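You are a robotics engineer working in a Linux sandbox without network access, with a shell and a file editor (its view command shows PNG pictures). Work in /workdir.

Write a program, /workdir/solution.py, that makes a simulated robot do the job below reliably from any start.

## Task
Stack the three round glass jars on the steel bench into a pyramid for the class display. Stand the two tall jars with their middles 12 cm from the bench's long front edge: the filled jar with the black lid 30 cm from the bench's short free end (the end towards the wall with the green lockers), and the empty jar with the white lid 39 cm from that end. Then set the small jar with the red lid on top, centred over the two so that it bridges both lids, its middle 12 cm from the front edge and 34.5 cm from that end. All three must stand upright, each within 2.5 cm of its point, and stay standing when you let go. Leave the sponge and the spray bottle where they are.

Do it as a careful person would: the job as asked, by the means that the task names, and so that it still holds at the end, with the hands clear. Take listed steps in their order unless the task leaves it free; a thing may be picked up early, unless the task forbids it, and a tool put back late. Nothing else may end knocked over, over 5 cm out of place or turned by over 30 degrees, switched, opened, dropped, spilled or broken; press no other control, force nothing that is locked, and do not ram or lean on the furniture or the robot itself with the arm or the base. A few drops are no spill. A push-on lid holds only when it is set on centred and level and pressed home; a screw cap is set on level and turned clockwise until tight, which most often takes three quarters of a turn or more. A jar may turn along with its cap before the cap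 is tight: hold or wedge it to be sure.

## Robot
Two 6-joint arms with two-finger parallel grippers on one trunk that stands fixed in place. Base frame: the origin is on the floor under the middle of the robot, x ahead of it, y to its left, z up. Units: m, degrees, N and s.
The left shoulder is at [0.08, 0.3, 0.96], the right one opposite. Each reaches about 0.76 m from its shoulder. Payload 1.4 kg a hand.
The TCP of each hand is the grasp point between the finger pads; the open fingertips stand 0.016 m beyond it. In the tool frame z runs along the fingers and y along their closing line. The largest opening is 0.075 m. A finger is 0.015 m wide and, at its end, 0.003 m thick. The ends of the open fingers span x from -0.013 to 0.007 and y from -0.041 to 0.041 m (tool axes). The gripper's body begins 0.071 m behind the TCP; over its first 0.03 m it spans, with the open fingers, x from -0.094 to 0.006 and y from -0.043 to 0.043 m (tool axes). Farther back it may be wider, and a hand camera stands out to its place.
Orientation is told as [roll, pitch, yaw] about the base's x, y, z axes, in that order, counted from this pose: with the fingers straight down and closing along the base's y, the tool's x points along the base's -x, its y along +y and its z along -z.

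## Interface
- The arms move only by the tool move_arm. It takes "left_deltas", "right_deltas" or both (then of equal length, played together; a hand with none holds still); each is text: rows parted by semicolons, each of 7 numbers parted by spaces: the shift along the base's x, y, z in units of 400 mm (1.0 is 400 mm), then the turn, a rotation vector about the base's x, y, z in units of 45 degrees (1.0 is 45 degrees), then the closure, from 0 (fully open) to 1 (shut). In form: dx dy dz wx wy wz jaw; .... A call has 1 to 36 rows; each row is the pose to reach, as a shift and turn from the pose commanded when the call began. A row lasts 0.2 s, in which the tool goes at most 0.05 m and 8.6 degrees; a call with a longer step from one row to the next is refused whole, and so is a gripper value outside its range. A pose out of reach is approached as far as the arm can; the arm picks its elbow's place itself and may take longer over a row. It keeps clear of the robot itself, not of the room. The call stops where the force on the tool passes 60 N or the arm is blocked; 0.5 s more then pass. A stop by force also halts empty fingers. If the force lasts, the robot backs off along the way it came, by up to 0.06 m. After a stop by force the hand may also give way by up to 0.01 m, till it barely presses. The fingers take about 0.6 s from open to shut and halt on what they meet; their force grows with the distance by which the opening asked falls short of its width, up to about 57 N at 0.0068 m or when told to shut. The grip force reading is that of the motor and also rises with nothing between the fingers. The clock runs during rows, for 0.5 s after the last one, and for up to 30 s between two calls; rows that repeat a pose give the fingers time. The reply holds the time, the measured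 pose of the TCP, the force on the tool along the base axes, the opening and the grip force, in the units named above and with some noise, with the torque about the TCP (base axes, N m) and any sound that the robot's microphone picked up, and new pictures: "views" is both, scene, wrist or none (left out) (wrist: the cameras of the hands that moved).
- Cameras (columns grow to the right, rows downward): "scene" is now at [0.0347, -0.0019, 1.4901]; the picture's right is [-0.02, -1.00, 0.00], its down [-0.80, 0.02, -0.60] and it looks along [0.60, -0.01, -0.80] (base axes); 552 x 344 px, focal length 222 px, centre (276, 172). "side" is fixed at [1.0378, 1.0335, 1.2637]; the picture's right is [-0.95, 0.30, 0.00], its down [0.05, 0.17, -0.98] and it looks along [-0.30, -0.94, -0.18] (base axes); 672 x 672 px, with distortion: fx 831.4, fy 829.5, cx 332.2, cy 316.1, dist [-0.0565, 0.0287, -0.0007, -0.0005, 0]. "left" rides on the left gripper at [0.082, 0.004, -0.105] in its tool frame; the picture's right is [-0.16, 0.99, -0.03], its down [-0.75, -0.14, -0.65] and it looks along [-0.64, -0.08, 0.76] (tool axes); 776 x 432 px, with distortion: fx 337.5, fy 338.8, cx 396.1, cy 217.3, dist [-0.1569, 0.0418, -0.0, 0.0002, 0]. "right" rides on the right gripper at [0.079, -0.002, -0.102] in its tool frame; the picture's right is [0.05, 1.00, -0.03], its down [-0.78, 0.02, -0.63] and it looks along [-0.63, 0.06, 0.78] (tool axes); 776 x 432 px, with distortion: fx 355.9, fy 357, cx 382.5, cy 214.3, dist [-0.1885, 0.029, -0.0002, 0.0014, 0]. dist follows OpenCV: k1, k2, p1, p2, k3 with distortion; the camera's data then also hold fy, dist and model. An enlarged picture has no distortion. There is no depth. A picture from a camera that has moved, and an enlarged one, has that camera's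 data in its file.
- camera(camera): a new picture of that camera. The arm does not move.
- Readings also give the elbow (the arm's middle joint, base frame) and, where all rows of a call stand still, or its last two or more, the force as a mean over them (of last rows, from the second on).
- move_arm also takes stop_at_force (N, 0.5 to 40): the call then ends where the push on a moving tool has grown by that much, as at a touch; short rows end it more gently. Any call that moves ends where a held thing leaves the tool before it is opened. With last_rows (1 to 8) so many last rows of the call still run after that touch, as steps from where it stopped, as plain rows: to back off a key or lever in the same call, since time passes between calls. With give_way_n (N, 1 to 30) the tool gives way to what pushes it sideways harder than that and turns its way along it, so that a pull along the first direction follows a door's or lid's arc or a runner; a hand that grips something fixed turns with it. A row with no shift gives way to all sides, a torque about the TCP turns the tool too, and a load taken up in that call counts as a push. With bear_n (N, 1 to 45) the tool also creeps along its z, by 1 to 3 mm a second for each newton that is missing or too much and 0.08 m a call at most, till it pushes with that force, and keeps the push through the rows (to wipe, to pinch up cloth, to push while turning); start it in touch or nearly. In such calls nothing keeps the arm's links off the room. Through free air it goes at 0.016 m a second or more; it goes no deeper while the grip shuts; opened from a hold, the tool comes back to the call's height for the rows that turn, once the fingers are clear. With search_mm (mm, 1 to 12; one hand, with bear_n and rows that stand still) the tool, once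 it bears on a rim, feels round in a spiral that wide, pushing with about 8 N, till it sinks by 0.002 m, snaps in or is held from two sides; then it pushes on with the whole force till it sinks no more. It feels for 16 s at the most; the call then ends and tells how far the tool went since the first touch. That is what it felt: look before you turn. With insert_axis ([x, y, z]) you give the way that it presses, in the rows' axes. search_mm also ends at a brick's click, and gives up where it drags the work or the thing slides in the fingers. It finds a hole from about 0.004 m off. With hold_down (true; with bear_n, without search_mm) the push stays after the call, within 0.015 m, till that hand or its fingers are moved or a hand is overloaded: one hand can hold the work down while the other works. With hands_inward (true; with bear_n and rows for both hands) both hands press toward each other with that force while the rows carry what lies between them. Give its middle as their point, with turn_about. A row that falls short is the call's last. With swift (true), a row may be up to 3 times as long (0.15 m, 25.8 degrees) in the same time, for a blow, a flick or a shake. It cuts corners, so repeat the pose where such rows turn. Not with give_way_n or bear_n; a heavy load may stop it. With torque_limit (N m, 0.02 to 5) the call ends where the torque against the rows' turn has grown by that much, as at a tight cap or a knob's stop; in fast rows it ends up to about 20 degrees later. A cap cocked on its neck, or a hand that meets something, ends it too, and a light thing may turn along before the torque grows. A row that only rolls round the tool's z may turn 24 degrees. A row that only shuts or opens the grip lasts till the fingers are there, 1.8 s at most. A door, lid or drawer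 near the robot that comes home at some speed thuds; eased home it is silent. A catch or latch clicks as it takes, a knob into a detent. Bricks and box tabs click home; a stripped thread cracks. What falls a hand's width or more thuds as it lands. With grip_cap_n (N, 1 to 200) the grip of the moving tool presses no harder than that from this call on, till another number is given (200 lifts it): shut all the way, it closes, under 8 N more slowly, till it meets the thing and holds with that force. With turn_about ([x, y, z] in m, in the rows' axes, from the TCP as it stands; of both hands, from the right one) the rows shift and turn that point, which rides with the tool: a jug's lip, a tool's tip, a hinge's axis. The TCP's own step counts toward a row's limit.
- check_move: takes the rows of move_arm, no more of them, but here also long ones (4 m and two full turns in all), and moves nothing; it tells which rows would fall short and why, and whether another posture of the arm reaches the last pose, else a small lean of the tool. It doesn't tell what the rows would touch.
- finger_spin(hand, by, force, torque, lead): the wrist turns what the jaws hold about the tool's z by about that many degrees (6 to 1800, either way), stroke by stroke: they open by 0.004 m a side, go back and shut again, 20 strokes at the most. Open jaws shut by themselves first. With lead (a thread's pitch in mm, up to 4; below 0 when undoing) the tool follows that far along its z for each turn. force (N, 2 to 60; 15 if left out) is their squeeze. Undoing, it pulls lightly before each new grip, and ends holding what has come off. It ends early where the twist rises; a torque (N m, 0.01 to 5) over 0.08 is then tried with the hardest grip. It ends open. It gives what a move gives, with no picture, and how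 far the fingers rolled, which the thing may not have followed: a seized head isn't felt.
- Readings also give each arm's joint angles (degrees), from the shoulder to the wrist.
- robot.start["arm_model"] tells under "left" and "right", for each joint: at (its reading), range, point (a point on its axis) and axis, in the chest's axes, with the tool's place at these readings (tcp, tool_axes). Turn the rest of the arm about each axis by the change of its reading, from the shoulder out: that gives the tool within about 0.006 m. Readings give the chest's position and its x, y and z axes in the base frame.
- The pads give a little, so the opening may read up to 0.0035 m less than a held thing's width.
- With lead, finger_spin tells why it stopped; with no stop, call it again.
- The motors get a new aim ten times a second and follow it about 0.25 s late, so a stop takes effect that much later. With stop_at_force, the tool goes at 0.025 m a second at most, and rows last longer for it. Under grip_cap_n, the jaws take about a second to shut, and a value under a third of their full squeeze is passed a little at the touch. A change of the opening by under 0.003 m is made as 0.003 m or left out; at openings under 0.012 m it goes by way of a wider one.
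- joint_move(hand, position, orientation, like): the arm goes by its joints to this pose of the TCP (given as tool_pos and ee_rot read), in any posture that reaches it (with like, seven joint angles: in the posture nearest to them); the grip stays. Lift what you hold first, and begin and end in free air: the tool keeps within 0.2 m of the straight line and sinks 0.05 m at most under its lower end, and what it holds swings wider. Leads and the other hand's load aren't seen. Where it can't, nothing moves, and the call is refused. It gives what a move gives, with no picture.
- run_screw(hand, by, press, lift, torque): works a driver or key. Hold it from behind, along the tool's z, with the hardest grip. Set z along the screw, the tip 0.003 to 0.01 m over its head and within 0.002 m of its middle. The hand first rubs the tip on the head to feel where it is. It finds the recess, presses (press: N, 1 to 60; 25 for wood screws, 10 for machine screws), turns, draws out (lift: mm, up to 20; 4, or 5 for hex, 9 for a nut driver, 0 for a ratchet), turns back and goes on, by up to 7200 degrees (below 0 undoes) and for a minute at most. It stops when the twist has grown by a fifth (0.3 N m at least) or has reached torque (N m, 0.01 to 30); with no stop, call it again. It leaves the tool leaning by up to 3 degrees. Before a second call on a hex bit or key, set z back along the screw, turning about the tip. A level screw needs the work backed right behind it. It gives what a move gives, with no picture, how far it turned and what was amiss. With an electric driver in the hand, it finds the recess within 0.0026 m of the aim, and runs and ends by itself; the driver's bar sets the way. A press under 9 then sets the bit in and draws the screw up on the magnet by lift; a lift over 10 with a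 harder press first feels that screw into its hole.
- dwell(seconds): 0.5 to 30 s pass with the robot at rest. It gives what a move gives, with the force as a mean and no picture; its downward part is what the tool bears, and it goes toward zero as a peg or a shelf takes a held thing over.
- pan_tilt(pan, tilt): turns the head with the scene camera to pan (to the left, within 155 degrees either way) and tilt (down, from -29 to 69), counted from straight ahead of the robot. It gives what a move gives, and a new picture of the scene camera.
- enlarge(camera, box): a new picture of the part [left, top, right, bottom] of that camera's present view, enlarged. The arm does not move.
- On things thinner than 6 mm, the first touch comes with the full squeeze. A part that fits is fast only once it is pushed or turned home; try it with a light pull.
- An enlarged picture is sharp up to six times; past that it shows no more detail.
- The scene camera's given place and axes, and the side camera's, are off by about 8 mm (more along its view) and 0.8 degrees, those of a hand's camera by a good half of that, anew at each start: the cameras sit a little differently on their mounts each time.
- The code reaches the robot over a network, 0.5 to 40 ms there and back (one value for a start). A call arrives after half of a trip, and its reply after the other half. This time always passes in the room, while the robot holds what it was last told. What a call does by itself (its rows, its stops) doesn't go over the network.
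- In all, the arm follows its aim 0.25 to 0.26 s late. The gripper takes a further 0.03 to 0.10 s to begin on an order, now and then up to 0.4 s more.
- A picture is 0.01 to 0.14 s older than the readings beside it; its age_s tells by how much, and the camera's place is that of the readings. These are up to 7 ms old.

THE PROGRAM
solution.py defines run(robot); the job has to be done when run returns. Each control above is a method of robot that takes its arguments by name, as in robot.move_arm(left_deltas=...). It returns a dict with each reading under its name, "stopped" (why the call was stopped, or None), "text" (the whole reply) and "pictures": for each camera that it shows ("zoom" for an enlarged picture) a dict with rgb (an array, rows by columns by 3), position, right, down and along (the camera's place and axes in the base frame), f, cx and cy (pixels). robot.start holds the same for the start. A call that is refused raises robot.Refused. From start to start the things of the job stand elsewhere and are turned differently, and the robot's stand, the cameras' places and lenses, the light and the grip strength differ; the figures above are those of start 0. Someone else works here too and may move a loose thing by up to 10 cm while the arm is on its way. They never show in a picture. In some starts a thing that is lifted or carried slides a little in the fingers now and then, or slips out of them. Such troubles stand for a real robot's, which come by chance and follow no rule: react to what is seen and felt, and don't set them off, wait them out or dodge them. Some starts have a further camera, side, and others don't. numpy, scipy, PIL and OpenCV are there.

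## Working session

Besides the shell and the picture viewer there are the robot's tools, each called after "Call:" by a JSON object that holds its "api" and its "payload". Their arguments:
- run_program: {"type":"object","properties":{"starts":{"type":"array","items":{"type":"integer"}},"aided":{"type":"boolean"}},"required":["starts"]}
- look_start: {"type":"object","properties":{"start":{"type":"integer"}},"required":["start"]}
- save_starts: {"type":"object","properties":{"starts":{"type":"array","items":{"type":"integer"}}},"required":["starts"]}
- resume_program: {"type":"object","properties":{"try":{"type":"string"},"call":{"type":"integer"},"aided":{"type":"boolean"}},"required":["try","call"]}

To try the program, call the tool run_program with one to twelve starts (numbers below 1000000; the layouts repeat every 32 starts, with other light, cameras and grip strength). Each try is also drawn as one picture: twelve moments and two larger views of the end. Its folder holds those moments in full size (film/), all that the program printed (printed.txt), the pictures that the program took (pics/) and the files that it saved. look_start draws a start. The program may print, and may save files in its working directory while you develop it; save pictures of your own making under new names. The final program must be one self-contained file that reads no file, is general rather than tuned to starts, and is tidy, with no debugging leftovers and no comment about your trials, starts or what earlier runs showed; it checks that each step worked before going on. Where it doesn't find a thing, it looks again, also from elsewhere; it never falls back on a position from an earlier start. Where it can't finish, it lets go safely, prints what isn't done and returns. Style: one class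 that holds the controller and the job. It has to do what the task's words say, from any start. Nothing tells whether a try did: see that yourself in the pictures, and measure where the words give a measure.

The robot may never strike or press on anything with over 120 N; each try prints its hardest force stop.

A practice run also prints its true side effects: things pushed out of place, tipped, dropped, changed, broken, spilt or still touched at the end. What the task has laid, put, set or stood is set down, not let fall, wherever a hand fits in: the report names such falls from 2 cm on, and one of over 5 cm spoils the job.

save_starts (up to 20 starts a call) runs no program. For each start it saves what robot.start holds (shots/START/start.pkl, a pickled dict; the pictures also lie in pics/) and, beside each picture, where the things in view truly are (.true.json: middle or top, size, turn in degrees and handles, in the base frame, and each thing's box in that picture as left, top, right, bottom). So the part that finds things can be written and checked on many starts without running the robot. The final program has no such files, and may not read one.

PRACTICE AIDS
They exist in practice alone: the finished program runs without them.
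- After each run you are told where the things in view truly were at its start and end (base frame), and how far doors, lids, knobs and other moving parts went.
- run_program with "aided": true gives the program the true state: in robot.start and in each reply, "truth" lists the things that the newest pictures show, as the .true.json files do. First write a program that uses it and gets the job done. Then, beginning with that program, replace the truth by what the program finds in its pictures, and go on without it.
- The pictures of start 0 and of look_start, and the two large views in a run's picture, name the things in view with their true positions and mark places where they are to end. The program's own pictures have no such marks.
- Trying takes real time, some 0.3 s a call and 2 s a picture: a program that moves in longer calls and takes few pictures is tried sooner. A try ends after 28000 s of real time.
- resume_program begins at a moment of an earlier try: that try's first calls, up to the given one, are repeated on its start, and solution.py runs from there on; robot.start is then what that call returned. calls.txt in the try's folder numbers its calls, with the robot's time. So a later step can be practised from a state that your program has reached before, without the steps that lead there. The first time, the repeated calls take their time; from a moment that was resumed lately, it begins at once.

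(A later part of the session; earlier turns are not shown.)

```bash
cd /workdir && cat src/20_vision.py
```

```text
    # ---------------------------------------------------------------- pictures

    @staticmethod
    def project(view, points):
        ray = points - view["position"]
        depth = np.maximum(ray @ view["along"], 0.01)
        x, y = ray @ view["right"] / depth, ray @ view["down"] / depth
        if "dist" in view:
            k1, k2, p1, p2, k3 = view["dist"]
            r2 = np.minimum(x * x + y * y, 3.0)
            gain = 1 + r2 * (k1 + r2 * (k2 + r2 * k3))
            x, y = (x * gain + 2 * p1 * x * y + p2 * (r2 + 2 * x * x),
                    y * gain + 2 * p2 * x * y + p1 * (r2 + 2 * y * y))
        pixels = np.stack([view["cx"] + view["f"] * x, view["cy"] + view.get("fy", view["f"]) * y], -1)
        return (pixels - 0.5).astype(np.float32)

    def shifted(self, view, point, pixels):
        """The point at the same depth whose picture lies so many pixels further on."""
        wanted = self.project(view, point) + pixels
        scale = (point - view["position"]) @ view["along"] / view["f"]
        for _ in range(6):
            point = point + scale * (wanted - self.project(view, point)) @ np.array([view["right"], view["down"]])
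        return point

    @staticmethod
    def at_height(view, point, height):
        """Where the camera's ray through a point passes that height."""
        ray = point - view["position"]
        return point + ray * (height - point[2]) / min(ray[2], -1e-3)

    @staticmethod
    def analyse(picture):
        """Add maps of the edges' directions and of the colours to a picture."""
        rgb = cv2.GaussianBlur(picture["rgb"].astype(np.float32), (0, 0), 0.7)
        gx, gy = cv2.Scharr(rgb, -1, 1, 0) / 32, cv2.Scharr(rgb, -1, 0, 1) / 32
        xx, xy, yy = (cv2.GaussianBlur(part.mean(-1), (0, 0), 0.8) for part in (gx * gx, gx * gy, gy * gy))
        strongest = cv2.dilate(xx + yy, np.ones((5, 5), np.uint8)) + 1.5 + 3 * np.percentile(xx + yy, 25)
        bright = rgb.min(-1)
        red, green, blue = np.moveaxis(rgb / (np.median(rgb[bright >= np.median(bright)], axis=0) + 1), -1, 0)
        value = np.maximum(np.maximum(red, green), blue)
        redness = ramp((red - np.maximum(green, blue)) / (value + 0.05), 0.3, 0.45)
        maps = [(xx - yy) / strongest, 2 * xy / strongest, redness, ramp(value, 0.6, 0.4) * (1 - redness),
                ramp((np.minimum(red, green) - blue) / (value + 0.1), 0.12, 0.25) * (1 - redness)]
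        return dict(picture, **{key: np.array(picture[key]) for key in ("position", "right", "down", "along")},
                    maps=np.dstack(maps).astype(np.float32),
                    green=ramp((green - np.maximum(red, blue)) / (value + 0.1), 0.08, 0.16),
                    blue=ramp((blue - red) / (value + 0.1), 0.25, 0.4) * (blue > green))

    def edge_template(self, view, curves):
        """Points on weighted curves, with the weights that reward an edge along each in the picture."""
        points, weights = [], []
        total = sum(max(weight, 0) for _, weight in curves)
        for curve, weight in curves:
            if weight:
                dx, dy = np.diff(self.project(view, curve), axis=0).T
                normal = 2 * np.arctan2(dx, -dy)
                points.append((curve[1:] + curve[:-1]) / 2)
                weights.append(np.c_[np.cos(normal), np.sin(normal), np.zeros((len(dx), 3))] * weight / total / len(dx))
        return np.vstack(points), np.vstack(weights)

    def jar_template(self, view, name, top, axis):
        """The rims, outline and colours that a jar would show with the middle of its lid at top."""
        jar = JARS[name]
        lid, body, height = np.multiply(jar[:3], self.size)
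        eye = view["position"] - top
        above = eye @ axis
        near = unit(eye - above * axis)
        side, distance = np.cross(axis, near), eye @ near

        def surface(radius, drop, angle):
            radius, drop, angle = (np.reshape(part, (-1, 1)) for part in (radius, drop, angle))
            return top - drop * axis + radius * (np.cos(angle) * near + np.sin(angle) * side)

        half = np.linspace(-1.4, 1.4, 21)
        curves = [(surface(lid - 0.0005, 0.0003, half), 1.0),
                  (surface(lid - 0.0007, 0.0, half + np.pi), np.clip(12 * above / distance - 0.5, 0, 1.3)),
                  (surface(lid, 0.015, half), 0.25), (surface(lid, 0.0182, half), 0.4),
                  (surface(body - 0.001, height - 0.003, half), 0.5 if above > 0.2 else 0.0)]
        curves += [(surface(lid, [0.005, 0.010], angle), 0.02) for angle in half]
        flanks = [((lid, lid), (0.0015, 0.0135), 0.8), ((lid - 0.0015, body - 0.002), (0.0235, 0.031), 0.35),
                  ((body - 0.0004,) * 2, (0.036, height - 0.012), 0.6 if name == "white" else 0.3),
                  ((body - 0.0036,) * 2, (0.042, height - 0.012), 0.0 if name == "white" else 0.3)]
        flanks += [((lid + gap * np.linalg.norm(eye) / view["f"],) * 2, (0.002, 0.013), -0.2) for gap in (2.5, 4, 6)]
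        for radii, drops, weight in flanks:
            radius, drop = np.linspace(*radii, 10), np.linspace(*drops, 10)
            slope = (radii[1] - radii[0]) / (drops[1] - drops[0])
            angle = np.arccos(np.clip((radius - slope * (above + drop)) / distance, -1, 1))
            if angle.max() < 2.1:
                curves += [(surface(radius, drop, angle), weight), (surface(radius, drop, -angle), weight)]
        points, weights = self.edge_template(view, curves)
        spots = np.linspace(-1, 1, 12)
        for patch, colour in ((surface(lid, np.resize([0.004, 0.011], 12), spots), jar.lid_colour),
                              (surface(0.9 * body, np.resize([0.045, 0.058], 12), spots), jar.body_colour)):
            # Close by, the hand's shadow falls on the jar, so no colour counts against it.
            colour = np.maximum(colour, 0 if np.linalg.norm(eye) < 0.18 else -1)
            points = np.vstack([points, patch])
            weights = np.vstack([weights, np.tile([0, 0, *colour], (len(patch), 1)) / len(patch)])
        return points, weights

    def unhidden_template(self, view, name, top, axis):
        """A jar's template without the parts that the other jars hide from the camera."""
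        points, weights = self.jar_template(view, name, top, axis)
        rays = view["position"] - points
        rays /= np.linalg.norm(rays, axis=1, keepdims=True)
        shown = np.ones(len(points), bool)
        for other in self.tops.keys() - {name}:
            drops = np.linspace(0.02, JARS[other].height - 0.02, 3)[:, None, None]
            offsets = self.tops[other] - drops * self.axes[other] - points
            ahead = (offsets * rays).sum(-1)
            shown &= ((ahead < 0.02) | ((offsets**2).sum(-1) - ahead**2 > JARS[other].body**2)).all(0)
        return points, weights * shown[:, None] / max(np.average(shown, weights=np.abs(weights).sum(1)), 0.55)

    def foot_template(self, view, name, top):
        """The lower outline of an upright jar's glass and liquid, which shows while a hand hides the lid."""
        _, body, height = np.multiply(JARS[name][:3], self.size)
        foot = top - height * UP
        eye = view["position"] - foot
        near, angles = unit(eye * [1, 1, 0]), np.linspace(-1.5, 1.5, 41)[:, None]
        outward = np.cos(angles) * near + np.sin(angles) * np.cross(UP, near)
        grazing = np.arctan(outward @ eye / eye[2])[:, None]
        filled = name != "white"

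        def arc(wall, rounding=0.001):
            return (foot + (body - wall - rounding * (1 - np.cos(grazing))) * outward
                    + (0.002 + wall + rounding * (1 - np.sin(grazing))) * UP)

        curves = [(arc(0.0, 0.004), 1.0), (arc(0.003), 1.5 * filled)]
        curves += [(np.linspace(end, end + (height - 0.045) * UP, 10), weight / 4)
                   for curve, weight in curves for end in curve[[0, -1]]]
        points, weights = self.edge_template(view, curves)
        yellow = np.tile([0, 0, 0, 0, 0.25 * filled / len(angles)], (len(angles), 1))
        return np.vstack([points, arc(0.0042), arc(0.0018)]), np.vstack([weights, yellow, -yellow])

    @staticmethod
    def scores(view, pixels, weights):
        found = cv2.remap(view["maps"], pixels, None, cv2.INTER_LINEAR)
        return found.reshape(len(pixels), -1) @ weights.astype(np.float32).ravel()

    def slide(self, view, points, weights, pivot, span):
        """Slide a template over the picture by up to span pixels; gives its best score and pivot."""
        steps = np.linspace(-span, span, int(np.clip(2 * span, 9, 30 + min(span, 200) / 2)), dtype=np.float32)
        shifts = np.stack(np.meshgrid(steps, steps), -1).reshape(-1, 1, 2)
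        scores = self.scores(view, self.project(view, points) + shifts, weights)
        return scores.max(), self.shifted(view, pivot, shifts[scores.argmax(), 0])

    def align(self, view, points, weights, pivot, spread):
        """Cross-entropy search for the small shift and turn that lay a template best on the picture."""
        ray = unit(pivot - view["position"])
        across = unit(np.cross(view["down"], ray))
        frame = np.array([across, np.cross(ray, across), ray])
        mean, cover = np.zeros(6), np.eye(6)
        for _ in range(10):
            draws = self.random.multivariate_normal(mean, cover, 200)
            draws[0] = mean
            shifts, turns = (draws * spread)[:, :3] @ frame, (draws * spread)[:, 3:] @ frame
            moved = points + shifts[:, None] + np.cross(turns[:, None], points - pivot)
            scores = self.scores(view, self.project(view, moved), weights)
            order = np.argsort(0.001 * (draws**2).sum(1) - scores)[:25]
            mean, cover = draws[order].mean(0), 0.75 * np.cov(draws[order].T) + 0.25 * cover
        return scores[order[0]], shifts[order[0]], turns[order[0]]

    def sweep(self, view, name, seed, span, depths, rolls):
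        """Sightings round a seed, for several distances and sideways leans, the best first."""
        ray = unit(seed.top - view["position"])
        found = []
        for further in depths:
            for roll in set(rolls):
                top, axis = seed.top + further * ray, Rotation.from_rotvec(ray * roll, degrees=True).apply(seed.axis)
                template = self.unhidden_template(view, name, top, axis)
                found.append(Sighting(*self.slide(view, *template, top, span), axis))
        return sorted(found, key=lambda sighting: -sighting.score)

    def match_jar(self, view, name, guess, doubt, depth_doubt, lean=0.0, axis=UP):
        """The best sighting of a jar near a guess that may be off by so much across and along the view."""
        depth = np.linalg.norm(guess - view["position"])
        pixel = depth / view["f"]
        count = np.floor(depth_doubt / (0.035 * depth))
        seeds = self.sweep(view, name, Sighting(0, guess, axis), doubt / pixel,
                           np.arange(-count, count + 1) * 0.035 * depth, (-lean, 0, lean))
        depths = np.linspace(-1, 1, 5) * min(0.025 * depth, depth_doubt)
        seeds = [sighting for seed in seeds[:3] for sighting
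                 in self.sweep(view, name, seed, max(0.003 / pixel, 3), depths, (-lean / 3, 0, lean / 3))[:2]]
        spread = np.array([0.7 * pixel, pixel, min(0.008 * depth, depth_doubt / 5), 0.025, 0.0, 0.012])
        colours = np.clip(JARS[name].lid_colour + JARS[name].body_colour, 0, None).sum()
        found = []
        for _, top, axis in seeds:
            score, shift, spin = self.align(view, *self.unhidden_template(view, name, top, axis), top, spread)
            found.append(Sighting(score - 0.8 * colours, top + shift, Rotation.from_rotvec(spin).apply(axis)))
        return max(found, key=lambda sighting: sighting.score)

    def find_fingers(self, hand, view):
        """Learn from the open fingers' outline how far the hand's camera sits off its given place."""
        pos, rot = self.reading(hand)
        outlines = [pos + (FINGER_OUTLINE * [1, side, 1]) @ rot.T for side in (-1, 1)]
        points, weights = self.edge_template(view, [
            (np.linspace(one, other, int(2 + 10 * weight)), weight)
            for outline in outlines for one, other, weight in zip(outline, outline[1:], FINGER_WEIGHTS)])
        depths = np.outer(np.linspace(-0.025, 0.025, 21), unit(pos - view["position"]))
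        _, seen = max((self.slide(view, points + further, weights, pos + further, 40) for further in depths),
                      key=lambda found: found[0])
        score, shift, _ = self.align(view, points + seen - pos, weights, seen, np.array([5, 8, 20, 0, 0, 80]) / 1e4)
        if score > self.mount.get(hand, (-1,))[0]:
            self.mount[hand] = score, (seen + shift - pos) @ rot

    def hand_view(self, hand):
        """A new picture of the hand's camera, with the camera placed by all that the hand has learnt."""
        view = self.analyse(self.robot.camera(camera=hand)["pictures"][hand])
        if not self.jaw[hand] and self.mount.get(hand, (-1,))[0] < 0.6:
            self.find_fingers(hand, view)
        (read_pos, read_rot), (pos, rot) = self.reading(hand), self.pose(hand)
        view["position"] = pos + rot @ ((view["position"] - read_pos) @ read_rot - self.mount[hand][1])
        for key in ("right", "down", "along"):
            view[key] = rot @ (view[key] @ read_rot)
        return view
```

```bash
cd /workdir && cat src/30_scene.py
```

```text
    # ---------------------------------------------------------------- the bench and what stands on it

    def lid_height(self, name, stacked=False):
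        return self.bench_z + self.size * (JARS[name].height + stacked * JARS["white"].height)

    def stacked(self, name, top):
        return top[2] > self.lid_height(name) + 0.05

    def on_bench(self, place):
        """Distances from the bench's free end and from its front edge."""
        return (place - self.corner) @ self.bench_axes.T

    def head_view(self, pan, tilt):
        self.state = self.robot.pan_tilt(pan=pan, tilt=tilt)
        self.view = self.analyse(self.state["pictures"]["scene"])
        return self.view

    def close_up(self, view, point, width):
        """An enlarged picture of the head camera that is so many metres wide at a point."""
        size = np.array(view["rgb"].shape[1::-1])
        half = size / 2 * min(width * view["f"] / ((point - view["position"]) @ view["along"]) / size[0], 1)
        middle = np.clip(self.project(view, point), half, size - half)
        box = [int(edge) for edge in (*(middle - half), *(middle + half))]
        return self.analyse(self.robot.enlarge(camera="scene", box=box)["pictures"]["zoom"])

    def candidates(self, view, name, height, axes=(UP,)):
        """The places within reach where a picture looks most like that jar, with its lid at that height."""
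        rows, columns = view["rgb"].shape[:2]
        found = []
        for row in range(20, rows, 40):
            for column in range(20, columns, 40):
                point = self.shifted(view, view["position"] + view["along"], [column - view["cx"], row - view["cy"]])
                top = self.at_height(view, point, height)
                if top[0] > 0.15 and np.hypot(*top[:2]) < 1.1 and (self.corner is None or self.on_bench(top).min() > -0.05):
                    found += [Sighting(*self.slide(view, *self.jar_template(view, name, top, axis), top, 20), axis)
                              for axis in axes]
        best = []
        for _, top, axis in sorted(found, key=lambda sighting: -sighting.score)[:20]:
            top = self.at_height(view, top, height)
            if all(apart(top, other) > 0.03 or axis @ other_axis < 0.8 for other, other_axis in best):
                best.append((top, axis))
        return best[:3]

    def guesses(self, view, name, expected):
        """Where to look for a jar: where it is expected, standing anywhere else, and at last on its side."""
        yield from ((top, UP) for top in expected)
        yield from self.candidates(view, name, self.lid_height(name))
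        known = expected or list(self.tops.values())
        closer = self.close_up(view, np.mean(known, 0), 0.75) if known else view
        yield from self.candidates(closer, name, self.lid_height(name))
        if expected:
            yield from self.candidates(closer, name, self.bench_z + JARS[name].body,
                                       [heading(yaw) for yaw in range(0, 360, 15)])

    def find_jar(self, view, name, expected):
        """Note where a jar's lid is and which way it points, if a close-up shows the jar clearly."""
        for guess, axis in self.guesses(view, name, expected):
            if expected and apart(np.array(expected), guess).min() > 0.3:
                continue
            upright = axis[2] > 0
            close = self.close_up(view, guess - axis * JARS[name].height / 2, 0.32)
            score, top, seen_axis = self.match_jar(close, name, guess, 0.025, 0.14 if self.corner is None else 0.02,
                                                   0.0 if upright else 8.0, axis)
            if score < (0.36 if upright else 0.45):
                continue
            if not upright:
                top, foot = (self.at_height(view, point, self.bench_z + JARS[name].body * self.size)
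                             for point in (top, top - 0.05 * seen_axis))
                axis = unit((top - foot) * [1, 1, 0])
            elif self.corner is not None:
                top = self.at_height(view, top, self.lid_height(name, self.stacked(name, top)))
            self.tops[name], self.axes[name] = top, axis
            return True
        return False

    def from_above(self, view, layer, origin, axes, ticks, **options):
        """A layer of the picture as it would look from above: rows along axes[0], columns along axes[1]."""
        grid = origin + ticks[:, None, None] * axes[0] + ticks[:, None] * axes[1]
        return cv2.remap(layer.astype(np.float32), self.project(view, grid), None, cv2.INTER_LINEAR, **options)

    def fit_corner(self, view, yaw, step):
        """The best corner of a bright top round the jars whose front edge faces against yaw."""
        axes, ticks = np.array([heading(yaw + 90), heading(yaw)]), np.arange(-0.72, 0.6, step)
        origin = (np.array(list(self.tops.values())) @ axes.T).min(0) @ axes + UP * self.bench_z
        top = self.from_above(view, np.log(view["rgb"].mean(-1) + 10), origin, axes, ticks, borderMode=cv2.BORDER_REPLICATE)
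        top = cv2.morphologyEx(cv2.blur(top, (3, 3)), cv2.MORPH_OPEN, np.ones((int(0.05 / step) | 1,) * 2, np.uint8))
        across_end, across_front = (np.tanh(5 * slope) for slope in np.gradient(top))
        end = cv2.blur(across_end, (int(0.45 / step), 1), anchor=(0, 0))
        front = cv2.blur(across_front, (1, int(0.6 / step)), anchor=(0, 0))
        score = np.sqrt(end.clip(0) * front.clip(0))[np.ix_(ticks < 0, ticks < 0)]
        return score.max(), yaw, origin + ticks[list(np.unravel_index(score.argmax(), score.shape))] @ axes, axes

    def find_bench(self, view):
        """Measure the workplace's size and the bench's height by the jars, then find its corner."""
        eye = view["position"][2]
        drop = np.median([(eye - top[2]) / self.size + JARS[name].height for name, top in self.tops.items()])
        # Jars and bench grow together; part of what looks like growth is the camera's own error.
        self.size = 1 + 0.6 * (eye / (drop + BENCH_HEIGHT) - 1)
        self.bench_z = eye - self.size * drop
        self.tops = {name: self.at_height(view, top, self.lid_height(name)) for name, top in self.tops.items()}
        yaw = max(self.fit_corner(view, yaw, 0.005)[:2] for yaw in np.arange(-90, 90, 1.5))[1]
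        score, _, corner, axes = max(self.fit_corner(view, yaw + more, 0.002) for more in np.linspace(-1.5, 1.5, 16))
        if score > 0.4:
            self.corner, self.bench_axes = corner, axes

    def find_clutter(self, view):
        """The sponge and the spray bottle as upright cylinders: x, y, height of the top, radius."""
        step = 0.005
        ticks = np.arange(0, 0.85, step)

        def seen(colour, height, blur):
            layer = self.from_above(view, view[colour], self.corner + UP * height, self.bench_axes, ticks)
            return cv2.GaussianBlur(layer, (0, 0), blur / step)[:, ticks < 0.6]

        def cylinder(cell, height, radius):
            return [*(self.corner + np.multiply(cell, step) @ self.bench_axes + UP * height), radius]

        clutter = []
        green = seen("green", 0.032, 0.003) > 0.5
        _, labels, stats, _ = cv2.connectedComponentsWithStats(green.astype(np.uint8))
        for label in np.flatnonzero(stats[1:, cv2.CC_STAT_AREA] * step**2 > 0.0015) + 1:
            cells = np.argwhere(labels == label)
            lengthwise = np.linalg.eigh(np.cov(cells.T))[1][:, 1] * 0.02 / step
            clutter += [cylinder(cells.mean(0) + side * lengthwise, 0.034, 0.04) for side in (-1, 1)]
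        bottle = seen("blue", 0.05, 0.025) + seen("blue", 0.21, 0.01) - 2 * seen("green", 0.05, 0.025)
        if bottle.max() > 0.2:
            cell = np.unravel_index(bottle.argmax(), bottle.shape)
            clutter.append(cylinder(cell, 0.28, 0.06))
        return clutter

    def survey(self, expected):
        """Find the jars, the bench and the clutter, turning the head elsewhere for what is missing."""
        missing = ["red", *TALL]
        for pose in HEAD_POSES:
            view = self.head_view(*pose)
            missing = [name for name in missing if not self.find_jar(view, name, expected.get(name, []))]
            if self.corner is None and self.tops:
                self.find_bench(view)
            if self.corner is not None and not missing:
                break
        self.tops = {name: top for name, top in self.tops.items() if name not in missing}
        if pose != HEAD_POSES[0]:
            # Each pose of the head has its own error, so the fine measuring is done from the first alone.
            view = self.head_view(*HEAD_POSES[0])
            for name, top in self.tops.items():
                self.find_jar(view, name, [top])
        if self.corner is not None:
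            self.clutter = self.find_clutter(view)

    def foot_error(self, name, goal):
        """How far the head camera sees a held jar standing off its goal; None if the foot is hidden."""
        view = self.close_up(self.view, goal - 0.04 * UP, 0.32)
        pixel = np.linalg.norm(goal - view["position"]) / view["f"]
        top = goal
        for span in (0.028, 0.002):
            score, top = self.slide(view, *self.foot_template(view, name, top), top, span / pixel)
        return self.at_height(view, top, goal[2]) - goal if score > 0.35 else None

    def others_moved(self, name):
        """Whether the head camera sees another jar standing away from where the survey found it."""
        others = [other for other in self.tops if other != name]
        if not others:
            return False
        view = self.close_up(self.view, np.mean([self.tops[other] for other in others], 0), 0.55)
        for other in others:
            for guess, _ in self.candidates(view, other, self.tops[other][2])[:1]:
                if apart(guess, self.tops[other]) > 0.012 and self.match_jar(view, other, guess, 0.005, 0.02).score > 0.42:
                    return True
        return False
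```

```bash
cd /workdir && cat src/40_plan.py
```

```text
    # ---------------------------------------------------------------- planning a carry

    def obstacles(self, *without):
        """Upright cylinders (x, y, height of the top, radius) round the things; the last one is the bench."""
        cylinders = list(self.clutter)
        for name in self.tops.keys() - set(without):
            top, axis = self.tops[name], self.axes[name]
            lid, body, height = np.multiply(JARS[name][:3], self.size)
            if axis[2]:
                cylinders += [[*top, lid], [*(top - 0.022 * UP), body]]
            else:
                cylinders += [[*(top - drop * axis + body * UP), body] for drop in np.linspace(0.02, height - 0.02, 3)]
        return np.array(cylinders + [[0.0, 0.0, self.bench_z, 5.0]])

    @staticmethod
    def station(top, rot, axis, back, up, least_dip):
        """A pose on the way to a lid, for one attitude or for many that dip alike."""
        dip = np.degrees(np.arcsin(np.mean(-rot[..., 2] @ axis)))
        # Steep fingers stay higher on the lid, so that their tips keep off the jar's shoulder.
        grip = top - axis * (GRIP_DEPTH - 0.006 * ramp(dip, 21, 56))
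        return grip - back * np.cross(rot[..., 1], axis) + up * UP, rot @ turn("Y", max(least_dip - dip, 0))

    def way_in(self, top, rot, axis):
        """Places and attitudes on the hand's way to a lid; at its first look it may be lower than it knows."""
        stations = (HOVER, np.subtract(FIRST_LOOKS[0], (0, 0.025, 0)), *APPROACH)
        return [np.array(part) for part in zip(*(self.station(top, rot, axis, *station) for station in stations))]

    @staticmethod
    def hand_gaps(pos, rot, cylinders):
        """The gap between the hand and each cylinder, for any array of poses."""
        balls = (pos[..., None, :] + HAND_BALLS[:, :3] @ np.swapaxes(rot, -1, -2))[..., None, :]
        out, over = apart(balls, cylinders) - cylinders[:, 3], balls[..., 2] - cylinders[:, 2]
        return (np.hypot(out.clip(0), over.clip(0)) + np.maximum(out, over).clip(max=0) - HAND_BALLS[:, 3:]).min(-2)

    def jar_gaps(self, name, grip, cylinders):
        """The gap between an upright jar held at grip and each cylinder."""
        foot = grip[..., None, 2] + GRIP_DEPTH - JARS[name].height * self.size
        return np.maximum(apart(grip[..., None, :], cylinders) - cylinders[:, 3] - JARS[name].body * self.size,
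                          foot - cylinders[:, 2])

    @staticmethod
    def gap_cost(gaps, enough):
        gap = gaps.min(-1, initial=enough)
        return 10 * ramp(gap, enough, 0) ** 3 - 500 * gap.clip(max=0)

    def pose_cost(self, hand, pos, rot, cylinders):
        angles = self.joints(hand, pos + self.shift[hand], rot @ self.skew[hand])
        room = (np.minimum(angles - JOINT_LOW, JOINT_HIGH - angles) * [3, 3, 1, 3, 3, 3]).min(-1)
        return 10 * ramp(room, 45, 8) ** 3 + HOPELESS * (room < 5) + self.gap_cost(self.hand_gaps(pos, rot, cylinders), 0.012)

    def attitudes(self, name, goal, cylinders):
        """The best hands and attitudes for taking a jar by its lid and leaving it upright at goal."""
        top, axis = self.tops[name], self.axes[name]
        tipped = Rotation.from_rotvec(np.cross(UP, axis) * 90, degrees=True).as_matrix()
        yaws = np.arange(-180, 180, 6)
        twist = (((yaws[:, None] - yaws + 180) % 360 - 180) / 50) ** 2
        found = []
        for dip in range(10, 47 if axis[2] else 75, 4):
            rots = np.array([attitude(yaw, dip) for yaw in yaws])
            for hand in SIDE:
                pick, place = (self.pose_cost(hand, *self.way_in(*end), cylinders).max(0)
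                               + (self.joints(hand, *end[:2])[:, 4] / 45) ** 2
                               for end in ((top, tipped @ rots, axis), (goal, rots, UP)))
                pick = pick + sum(3 * ramp((tipped @ rots)[..., 2] @ fingers, 0.94, 1)
                                  for *tried, fingers in self.misses if tried == [name, hand])
                cost = pick[:, None] + place + twist + ((dip - 36) / 25) ** 2
                for first, last in zip(*np.unravel_index(np.argsort(cost, None)[:12:4], cost.shape)):
                    found.append((cost[first, last], hand, tipped @ rots[first], rots[last]))
        return sorted(found, key=lambda option: option[0])[:24]

    @staticmethod
    def along(routes):
        """Closely spaced values along routes of four corners each."""
        return np.concatenate([np.linspace(routes[:, leg], routes[:, leg + 1], 10, axis=1) for leg in range(3)], 1)

    def routes(self, name, goal, cylinders):
        """The best ways for the grip: up, over to a point where it changes height, and on to above the goal."""
        start, goal = self.tops[name] - GRIP_DEPTH * self.axes[name], goal - GRIP_DEPTH * UP
        if not self.axes[name][2]:
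            lifts = np.outer([0, 0.02, 0.01, 0.01], UP) + CARRY_HEIGHT * UP
            return np.array([[start, start, goal, goal]]) + lifts, np.zeros(1)
        ticks = np.arange(-0.2, 0.21, 0.02)
        vias = (start + goal) / 2 + np.stack(np.meshgrid(ticks, ticks, 0), -1).reshape(-1, 3)
        routes = np.array([np.array([start, [x, y, start[2]], [x, y, goal[2]], goal]) + UP * lift
                           for x, y, _ in (start, *vias[self.on_bench(vias).min(1) > 0.11])
                           for lift in (CARRY_HEIGHT, 2 * CARRY_HEIGHT)])
        gaps = self.jar_gaps(name, self.along(routes), cylinders)
        legs, heights = apart(routes[:, 1:], routes[:, :-1]), routes[:, 1:, 2] - self.lid_height(name)
        cost = (self.gap_cost(gaps, 0.008)[:, 2:].max(1) + self.gap_cost(gaps, CARRY_HEIGHT).mean(1)
                + (legs * (1 + 40 * heights)).sum(1))
        order = np.argsort(cost)[:60]
        return routes[order], cost[order]

    def plan(self, name, goal, *ignored):
        """The best carry of a jar's lid to goal: a hand and the poses at the corners of its route."""
        cylinders = self.obstacles(name, *ignored)
        routes, route_costs = self.routes(name, goal, cylinders)
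        travelled = np.cumsum(np.linalg.norm(np.diff(routes, axis=1, prepend=routes[:, :1]), axis=2), 1)
        shares = travelled / (travelled[:, -1:] + 1e-9) if self.axes[name][2] else np.array([[0.0, 0.0, 1.0, 1.0]])
        points = self.along(routes)
        plans = []
        for cost, hand, first, last in self.attitudes(name, goal, cylinders):
            on_the_way = self.pose_cost(hand, points, between(first, last, self.along(shares)), cylinders)
            costs = cost + route_costs + on_the_way.max(1)
            best = costs.argmin()
            plans.append(Plan(costs[best], hand, list(zip(routes[best], between(first, last, shares[best])))))
        return min(plans, key=lambda plan: plan.cost)

    def free_spots(self, name, near, *carry):
        """Places for a jar that leave room for the pyramid and for another jar's carry (name, goal, plan)."""
        ticks = np.arange(-0.3, 0.31, 0.025)
        spots = near + np.stack(np.meshgrid(ticks, ticks, 0), -1).reshape(-1, 3)
        spots[:, 2] = self.lid_height(name)
        places = self.on_bench(spots)
        spots = spots[(places > 0.1).all(1) & (places < (0.72, 0.3)).all(1)]
        cylinders = np.c_[spots, np.full(len(spots), JARS[name].body)]
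        gaps = [self.jar_gaps(name, spots - GRIP_DEPTH * UP, self.obstacles(name)[:-1]).T]
        gaps += [self.jar_gaps(tall, self.point(tall)[None], cylinders) for tall in TALL if tall != name]
        if carry:
            other, goal, (_, _, route) = carry
            gaps.append(self.jar_gaps(other, self.along(np.array([[pos for pos, _ in route]]))[0], cylinders))
            for top, rot, axis in ((self.tops[other], route[0][1], self.axes[other]), (goal, route[-1][1], UP)):
                gaps.append(self.hand_gaps(*self.way_in(top, rot, axis), cylinders))
        cost = self.gap_cost(np.vstack(gaps).T, 0.05) + 4 * apart(spots, near)
        return spots[np.argsort(cost)[:10:2]]

    def carries_aside(self, name, *carry):
        return [(name, spot, self.plan(name, spot)) for spot in self.free_spots(name, self.tops[name], *carry)]

    def carries_towards(self, name, goal):
        """A jar's own carry and, if that is cramped, carries that make it easier: of it or of one in its way."""
        plan, top = self.plan(name, goal), self.tops[name]
        carries = [(name, goal, plan)]
        if plan.cost < CRAMPED:
            return carries
        steps = []
        for spot in self.free_spots(name, (top + goal) / 2):
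            first = self.plan(name, spot)
            self.tops[name] = spot
            steps.append((name, spot, first, self.plan(name, goal)))
            self.tops[name] = top
        for blocker in self.tops:
            if blocker != name and not self.in_place(blocker):
                cleared = self.plan(name, goal, blocker)
                steps += [(*aside, cleared) for aside in self.carries_aside(blocker, name, goal, cleared)]
        return carries + [(mover, spot, first._replace(cost=first.cost + then.cost + 2))
                          for mover, spot, first, then in steps]
```

```bash
cd /workdir && cat src/50_job.py
```

```text
    # ---------------------------------------------------------------- one carry

    def sight(self, hand, name, doubt, depth_doubt, lean=0.0):
        """Find the jar with the hand's camera and correct the hand's idea of its own pose by it."""
        top, axis = self.tops[name], self.axes[name]
        sighting = self.match_jar(self.hand_view(hand), name, top, doubt, depth_doubt, lean, axis)
        if sighting.score < (0.32 if lean else 0.27):
            return False
        pos, rot = self.pose(hand)
        tilt = Rotation.from_rotvec(np.cross(axis, sighting.axis) * (lean > 0)).as_matrix()
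        self.skew[hand] = Rotation.from_matrix(rot.T @ tilt @ rot @ self.skew[hand]).as_matrix()
        self.shift[hand] = self.shift[hand] + pos + (sighting.top - pos) @ tilt - top
        return True

    def look(self, hand, name, rot):
        """Bring the hand behind a jar and find the jar twice over; failing that, the hand's corrections go."""
        lid = self.tops[name], rot, self.axes[name]
        if not self.move(hand, *self.station(*lid, *HOVER)):
            return False
        for station in FIRST_LOOKS:
            if all(self.move(hand, *self.station(*lid, *station), 0.08) and self.sight(hand, name, *doubts)
                   for doubts in ((0.05, 0.04, 4.0), (0.012, 0.012, 1.0))):
                return True
            self.shift[hand], self.skew[hand] = np.zeros(3), np.eye(3)
        return False

    def steer(self, hand, name, rot):
        """Steer the open fingers round a lid, looking and correcting at each station."""
        axis = self.axes[name]
        frame = np.array([np.cross(rot[:, 1], axis), rot[:, 1], axis])
        play = np.clip((OPENING / 2 - JARS[name].lid * self.size) / 2, 0.0012, 0.002)
        for back, up, least_dip in APPROACH:
            pos, axes = self.station(self.tops[name], rot, axis, back, up, least_dip)
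            if up:
                speed, doubts, allowed = 0.06, (0.016, 0.012, 1.0), 0.01
            else:
                speed, doubts, allowed = 0.03, (0.011, 0.0015), (0.005, play, 0.004) if back else (0.005, 0.003, 0.003)
            for _ in range(6):
                if not (self.move(hand, pos, axes, speed) and self.sight(hand, name, *doubts)):
                    return False
                miss = (np.abs(frame @ (self.pose(hand)[0] - pos)) / allowed).max()
                if miss < 1:
                    break
            if miss > 2:
                return False
        return True

    def follow(self, hand, *poses, speed=0.1):
        """Carry the held jar through these poses, weighing it till it hangs at the right height."""
        for pos, rot in poses:
            for _ in range(9):
                if not (self.holds(hand) and self.move(hand, pos, rot, speed)):
                    return False
                if abs(self.pose(hand)[0][2] - pos[2]) < 0.005:
                    break
                self.load[hand] = np.clip(self.felt_load(hand), 0.0, PAYLOAD)
        return self.holds(hand)

    def lift(self, hand, name, pos, rot):
        """Close the fingers, take up the jar's weight and raise it to a pose."""
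        self.set_jaw(hand, 1.0)
        if not self.holds(hand):
            return False
        self.load[hand] = JARS[name].weight
        grip = self.pose(hand)[0]
        return self.follow(hand, (grip + 0.002 * UP, rot), (grip + 0.015 * UP, rot), (pos, rot), speed=0.05)

    def slippage(self, hand, name, held):
        """How far the jar has slid down from where it was held in the fingers; None if it hangs askew."""
        pos, rot = self.pose(hand)
        top = pos + rot @ held
        score, seen, axis = self.match_jar(self.hand_view(hand), name, top - 0.008 * UP, 0.014, 0.0015)
        return top[2] - seen[2] if score > 0.3 and axis[2] > np.cos(np.radians(6)) else None

    def touch_down(self, hand, pos, rot, leeway):
        """Lower the held jar from just over a pose till it stops sinking; fails if it sinks past leeway."""
        # Along the slant on which the arm gives under a load, pressing down does not drag sideways.
        angles = self.strain(hand)[0]
        slant = self.tool_pose(hand, angles + self.sag(hand, angles))[0] - self.tool_pose(hand, angles)[0]
        slant, free = slant / slant[2] - UP, np.inf
        for rise in np.arange(0.012, -leeway, -0.004):
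            aim = pos + rise * UP + max(rise, -0.025) * slant
            if not (self.holds(hand) and self.move(hand, aim, rot, 0.03)):
                return False
            behind = self.pose(hand)[0][2] - aim[2]
            free = np.clip(behind, 0, free)
            if behind > free + 0.005:
                return self.move(hand, aim + (behind - free - 0.002) * (UP + slant), rot)
        return False

    def set_down(self, hand, name, goal, held, rot):
        """Stand the held jar at its goal, lifting and shifting it where the head camera sees it off."""
        pos = goal - rot @ held + (self.slippage(hand, name, held) or 0.0) * UP
        for leniency in (1.0, 1.2, 1.5, 2.0):
            if not self.touch_down(hand, pos, rot, 0.04):
                return False
            error, touching = self.foot_error(name, goal), self.pose(hand)[0]
            if error is None:
                return not self.stacked(name, goal)
            if np.linalg.norm(self.bench_axes @ error / (0.004, 0.007)) < leniency:
                return True
            pos = touching - error
            if not self.follow(hand, (touching + 0.015 * UP, rot), (pos + 0.015 * UP, rot), speed=0.04):
                return False
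        return False

    def deliver(self, name, goal, plan):
        """Carry the jar along its route and set it down; it only goes on top if it hangs firm and level."""
        hand, (lifted, low, high, (above, rot)) = plan.hand, plan.route
        pos, axes = self.pose(hand)
        held = (self.tops[name] - pos) @ axes * [1, 0, 1]
        if not (self.lift(hand, name, *lifted) and self.follow(hand, low)):
            return False
        if not self.stacked(name, goal):
            return self.follow(hand, high, (above, rot)) and self.set_down(hand, name, goal, held, rot)
        slid = self.slippage(hand, name, held)
        if slid is None or slid > 0.005:
            return False
        if (self.follow(hand, high, (above, rot)) and self.set_down(hand, name, goal, held, rot)
                and not self.others_moved(name)):
            return True
        self.follow(hand, (np.append(self.pose(hand)[0][:2], above[2]), rot), high, low)
        return False

    def let_go(self, hand):
        """Hand a jar's weight over to what it stands on, let it settle level in an easing grip, and open."""
        self.load[hand] = 0.0
        if self.holds(hand):
            rot = self.pose(hand)[1]
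            for _ in range(5):
                before = self.pose(hand)[0]
                if not self.move(hand, before - 0.001 * UP, rot) or self.pose(hand)[0][2] > before[2] - 0.004:
                    break
            for force in (6, 2):
                self.set_jaw(hand, 1.0, force)
        if self.jaw[hand]:
            self.set_jaw(hand, 0.0)

    def withdraw(self, hand):
        """Let go, draw the fingers off the lid and park the hand."""
        self.let_go(hand)
        pos, rot = self.pose(hand)
        self.move(hand, pos - 0.032 * rot[:, 2] + 0.005 * UP, rot, 0.04)
        clear = pos - 0.09 * rot[:, 2]
        self.move(hand, np.append(clear[:2], max(clear[2], self.bench_z + 0.24)), rot)
        self.park(hand)

    def carry(self, name, goal, plan):
        """Take a jar by its lid, stand it at goal, and survey the bench to see what came of it."""
        hand, rot, before = plan.hand, plan.route[0][1], self.tops[name]
        trusted = self.shift[hand], self.skew[hand]
        expected = {other: [top] for other, top in self.tops.items()}
        seen = self.look(hand, name, rot)
        # A jar that shows far off may have been moved; the survey tells that from an error of the arm.
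        doubtful = seen and apart(self.shift[hand], trusted[0]) > 0.022
        reached = seen and not doubtful and self.steer(hand, name, rot)
        if reached and not self.others_moved(name):
            if not self.deliver(name, goal, plan) and self.holds(hand):
                self.touch_down(hand, *self.pose(hand), 0.25)
                self.misses.append((name, hand, rot[:, 2]))
            last = self.pose(hand)[0]
            expected[name].insert(0, np.append(last[:2], self.lid_height(name, self.stacked(name, last))))
        self.withdraw(hand)
        self.survey(expected)
        if not reached and (name not in self.tops or apart(self.tops[name], before) > 0.008):
            self.shift[hand], self.skew[hand] = trusted
        elif not reached and not doubtful:
            self.misses.append((name, hand, rot[:, 2]))

    # ---------------------------------------------------------------- the job

    def point(self, name):
        """Where the task wants the middle of a jar's lid."""
        return self.corner * [1, 1, 0] + POINTS[name] @ self.bench_axes + UP * self.lid_height(name, name == "red")

    def goal(self, name):
        """The jar's point, adjusted to the other jars: just clear of its neighbour, or centred on both lids."""
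        goal, along = self.point(name), self.bench_axes[0]
        if name == "red":
            # The white lid is the higher one, so the small jar will lean a little towards the black one.
            return np.append((self.tops["black"] + self.tops["white"])[:2] / 2, goal[2]) + 0.003 * along
        other, away = ("white", -along) if name == "black" else ("black", along)
        if self.in_place(other, 0.02):
            beside = self.tops[other] + away * SPACING - goal
            return goal + np.clip(self.bench_axes @ beside, (-0.02, -0.004), (0.02, 0.004)) @ self.bench_axes
        return goal

    def in_place(self, name, tolerance=0.012):
        return (name in self.tops and self.axes[name][2] > 0 and apart(self.tops[name], self.point(name)) < tolerance
                and self.stacked(name, self.tops[name]) == (name == "red"))

    def next_carries(self):
        """Ways to get on with the first step that is not done; none if the pyramid stands or that jar is lost."""
        topped = "red" in self.tops and self.stacked("red", self.tops["red"])
        undone = [name for name in TALL if not self.in_place(name, 0.018 if topped else 0.012)]
        if undone and topped:
            return self.carries_aside("red") if undone[0] in self.tops else []
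        if not undone and self.in_place("red", 0.018) and apart(self.tops["red"], self.goal("red")) < 0.013:
            return []
        if not undone and not topped and apart(self.tops["black"], self.tops["white"]) > SPACING + 0.007:
            undone = [max(TALL, key=lambda tall: apart(self.tops[tall], self.point(tall)))]
        name = undone[0] if undone else "red"
        if name not in self.tops:
            return []
        return self.carries_towards(name, self.goal(name)) if self.axes[name][2] else self.carries_aside(name)

    def stack(self):
        self.raise_hands()
        self.survey({})
        for _ in range(MOST_CARRIES):
            carries = self.next_carries() if self.corner is not None else []
            carries = [carry for carry in carries if carry[2].cost < HOPELESS]
            if not carries:
                return
            self.carry(*min(carries, key=lambda carry: carry[2].cost))

    def run(self):
        try:
            self.stack()
        except self.robot.Refused as refusal:
            print(f"The robot refused a call: {refusal}")
            for hand in SIDE:
                self.touch_down(hand, *self.pose(hand), 0.25)
                self.withdraw(hand)
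        undone = [name for name in JARS if self.corner is None or not self.in_place(name, 0.025)]
        for name in undone:
            print(f"Not done: the jar with the {name} lid is not seen standing at its point.")
        if not undone:
            print("The pyramid stands.")


def run(robot):
    JarStacker(robot).run()
```

```bash
cd /workdir && cp -r src dev/src_with_lying && cat dev/ed.py && cat dev/debug_tail.py && cat build.sh && cat dev/sum.sh
```

```text
def sub(f,a,b):
    import glob
    f=glob.glob(f'/workdir/src/{f}*')[0] if f.isdigit() else f
    s=open(f).read();assert s.count(a)==1,(s.count(a),a);open(f,'w').write(s.replace(a,b))


import pickle, time, traceback
np.set_printoptions(precision=1, suppress=True, linewidth=200)
def mm(v): return ','.join('%.0f' % x for x in np.ravel(v) * 1e3)
def m1(v): return ','.join('%.1f' % x for x in np.ravel(v) * 1e3)
class Spy:
    def __init__(s, robot):
        s.r = robot; s.start = robot.start; s.Refused = robot.Refused; s.truth = {}; s.n = 0; s.see(robot.start); s.aided = 'truth' in robot.start
    def see(s, d):
        for t in d.get('truth', []):
            n = t['name']
            if n == 'specimen jar': n = 'black' if np.prod(t['size']) > 0.00058 else 'red'
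            s.truth['white' if n == 'screw-top jar' else n] = t
        return d
    def __getattr__(s, k):
        def f(**a): s.n += 1; return s.see(getattr(s.r, k)(**a))
        return f
class Dbg(JarStacker):
    def __init__(s, robot):
        super().__init__(Spy(robot)); s.out = open('dbg.txt', 'w'); s.matches = []; s.name = None
    def p(s, *a): print(f"{s.robot.n:3d}", *a, file=s.out, flush=True)
    def true_top(s, n):
        t = s.robot.truth[n]; return np.array([*t['centre'][:2], t['foot_top_z'][1] + (.0035 if n == 'white' else 0)])
    def match_jar(s, view, name, guess, *a, **k):
        r = super().match_jar(view, name, guess, *a, **k); s.last = r
        v = {k: v for k, v in view.items() if k not in ('maps', 'green', 'blue')}; v['rgb'] = cv2.imencode('.png', v['rgb'])[1]
        s.matches.append(dict(call=s.robot.n, view=v, name=name, guess=guess, a=a, k=k, r=tuple(r), size=s.size, truth=s.robot.truth.get(name)))
        if 'dist' not in view: s.p('  zoom', name, '%.2f' % r.score, mm(r.top - guess))
        return r
    def survey(s, *a):
        super().survey(*a)
        s.p('SURVEY t%.0f' % s.state['t'], 'size %.3f' % s.size, *([f"{n} {mm(s.on_bench(t))}{'^' * int(s.stacked(n, t))}{'' if s.axes[n][2] else ' LYING %.0f' % np.degrees(np.arctan2(s.axes[n][1], s.axes[n][0]))}" for n, t in sorted(s.tops.items())] if s.corner is not None else ['no bench']), 'clutter', len(s.clutter))
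    def carry(s, name, goal, plan, *a):
        s.name = name; s.g = goal; R = [r for _, r in plan.route]
        s.p('CARRY', name, 'to', mm(s.on_bench(goal)), plan.hand, 'cost %.1f' % plan.cost, 'dip %.0f' % np.degrees(np.arcsin(-R[0][2, 2])), 'yaw', [round(np.degrees(np.arctan2(r[1, 2], r[0, 2]))) for r in (R[0], R[-1])], 'via', mm(s.on_bench(plan.route[1][0])))
        return super().carry(name, goal, plan, *a)
    def sight(s, hand, name, *a, **k):
        ok = super().sight(hand, name, *a, **k); pos, rot = s.pose(hand); ax = s.axes[name]; F = np.array([np.cross(rot[:, 1], ax), rot[:, 1], ax])
        s.p('  sight %.2f' % s.last.score, 'rel', m1(F @ (s.tops[name] - GRIP_DEPTH * ax - pos)), 'shift', m1(F @ s.shift[hand]), 'skew', (F @ rot @ Rotation.from_matrix(s.skew[hand]).as_rotvec(degrees=True))[:2], '' if ok else 'LOST')
        return ok
    def slippage(s, *a):
        r = super().slippage(*a); s.p('  slippage', 'ASKEW' if r is None else m1(r), '%.2f' % s.last.score, 'tilt %.1f' % np.degrees(np.arccos(s.last.axis[2]))); return r
    def slide(s, *a):
        r = super().slide(*a); s.slid = r[0]; return r
    def foot_error(s, *a):
        r = super().foot_error(*a); s.p('TOUCH %.2f' % s.slid, None if r is None else mm(r @ s.bench_axes.T)); return r
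    def others_moved(s, *a):
        r = super().others_moved(*a)
        if r: s.p('OTHERS MOVED')
        return r
    def find_fingers(s, hand, view):
        super().find_fingers(hand, view); s.p('  fingers %.2f' % s.mount[hand][0], m1(s.mount[hand][1]))
    def move(s, hand, pos, rot, *a, **k):
        s.aim = pos; return super().move(hand, pos, rot, *a, **k)
    def send(s, hand, poses, **k):
        loud = s.jaw[hand] or getattr(s, 'was', 0)
        s.was = 2 if s.jaw[hand] else max(getattr(s, 'was', 0) - 1, 0)
        if loud and s.robot.aided: k['views'] = 'wrist'
        ok = super().send(hand, poses, **k)
        if loud or not ok or 'pose is now' in s.state['text']:
            x = ''
            if s.robot.aided and s.name:
                t = s.robot.truth[s.name]; x = f"jar-tcp {mm(s.true_top(s.name) - s.reading(hand)[0])} xy {mm(t['centre'][:2])} foot {mm(t['foot_top_z'][0] - s.robot.truth['fluid worktop']['top'][2])} h {mm(np.diff(t['foot_top_z']))}"
            s.p('  send err', mm(s.pose(hand)[0] - s.aim), 'z', mm(s.pose(hand)[0][2] - s.bench_z), 'load %.1f felt %.1f' % (s.load[hand], s.felt_load(hand)), 'open', m1(s.state[hand + '_opening']), x, s.state['stopped'] or ('RESET ' + s.state['text'].split('\n')[-1] if 'pose is now' in s.state['text'] else ''))
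        return ok
def run(robot):
    s = Dbg(robot)
    try: s.run()
    except Exception: s.p(traceback.format_exc()); raise
    finally: pickle.dump(s.matches, open('matches.pkl', 'wb'))
#!/bin/bash
cd /workdir; cat src/*.py > solution.py; [ "$1" = clean ] || cat dev/debug_tail.py >> solution.py; python3 -c "import solution"
#!/usr/bin/env python3
import sys,re,os
for d in sys.argv[1:]:
    out=[];last={}
    for l in open(d+'/dbg.txt'):
        c=l.split()[0] if l.split() else ''
        if 'SURVEY' in l:
            now={n[0]:p for n,p in re.findall(r'(black|red|white) (\S+(?: LYING \S+)?)',l)}
            ch=' '.join(n+now.get(n,' MISSING') for n in 'bwr' if now.get(n)!=last.get(n));last=now
            out.append(f"[{ch}{'' if 'clutter 3' in l else ' '+l[l.index('clutter'):].strip()}]")
        elif 'CARRY' in l:
            g=re.search(r'CARRY (.)\S+ to (\S+) (.)\S+ cost (\S+) dip (\d+)',l);out.append(f"{c}:{g[1]}>{g[2]} {g[3].upper()} c{g[4]} d{g[5]}")
        elif 'LOST' in l: out.append(f"{c}:LOST{l.split()[2]}")
        elif 'TOUCH' in l: out.append('T'+l.split()[3]+('' if float(l.split()[2])>.4 else '('+l.split()[2]+')'))
        elif 'ASKEW' in l or re.search(r'slippage -?([3-9]|[1-9][0-9])\.',l): out.append(c+':slid '+' '.join(l.split()[2:]))
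        elif 'left the tool' in l: out.append(c+':SLIP z'+re.search(r' z (\S+)',l)[1])
        elif re.search('stopped|RESET|OTHERS|Error',l): out.append(c+':'+l[re.search('stopped|RESET|OTHERS|[A-Za-z]*Error',l).start():].strip()[:70])
    print('==',d[5:].replace('start',''),' '.join(out[:int(os.environ.get('N',50))]))
```

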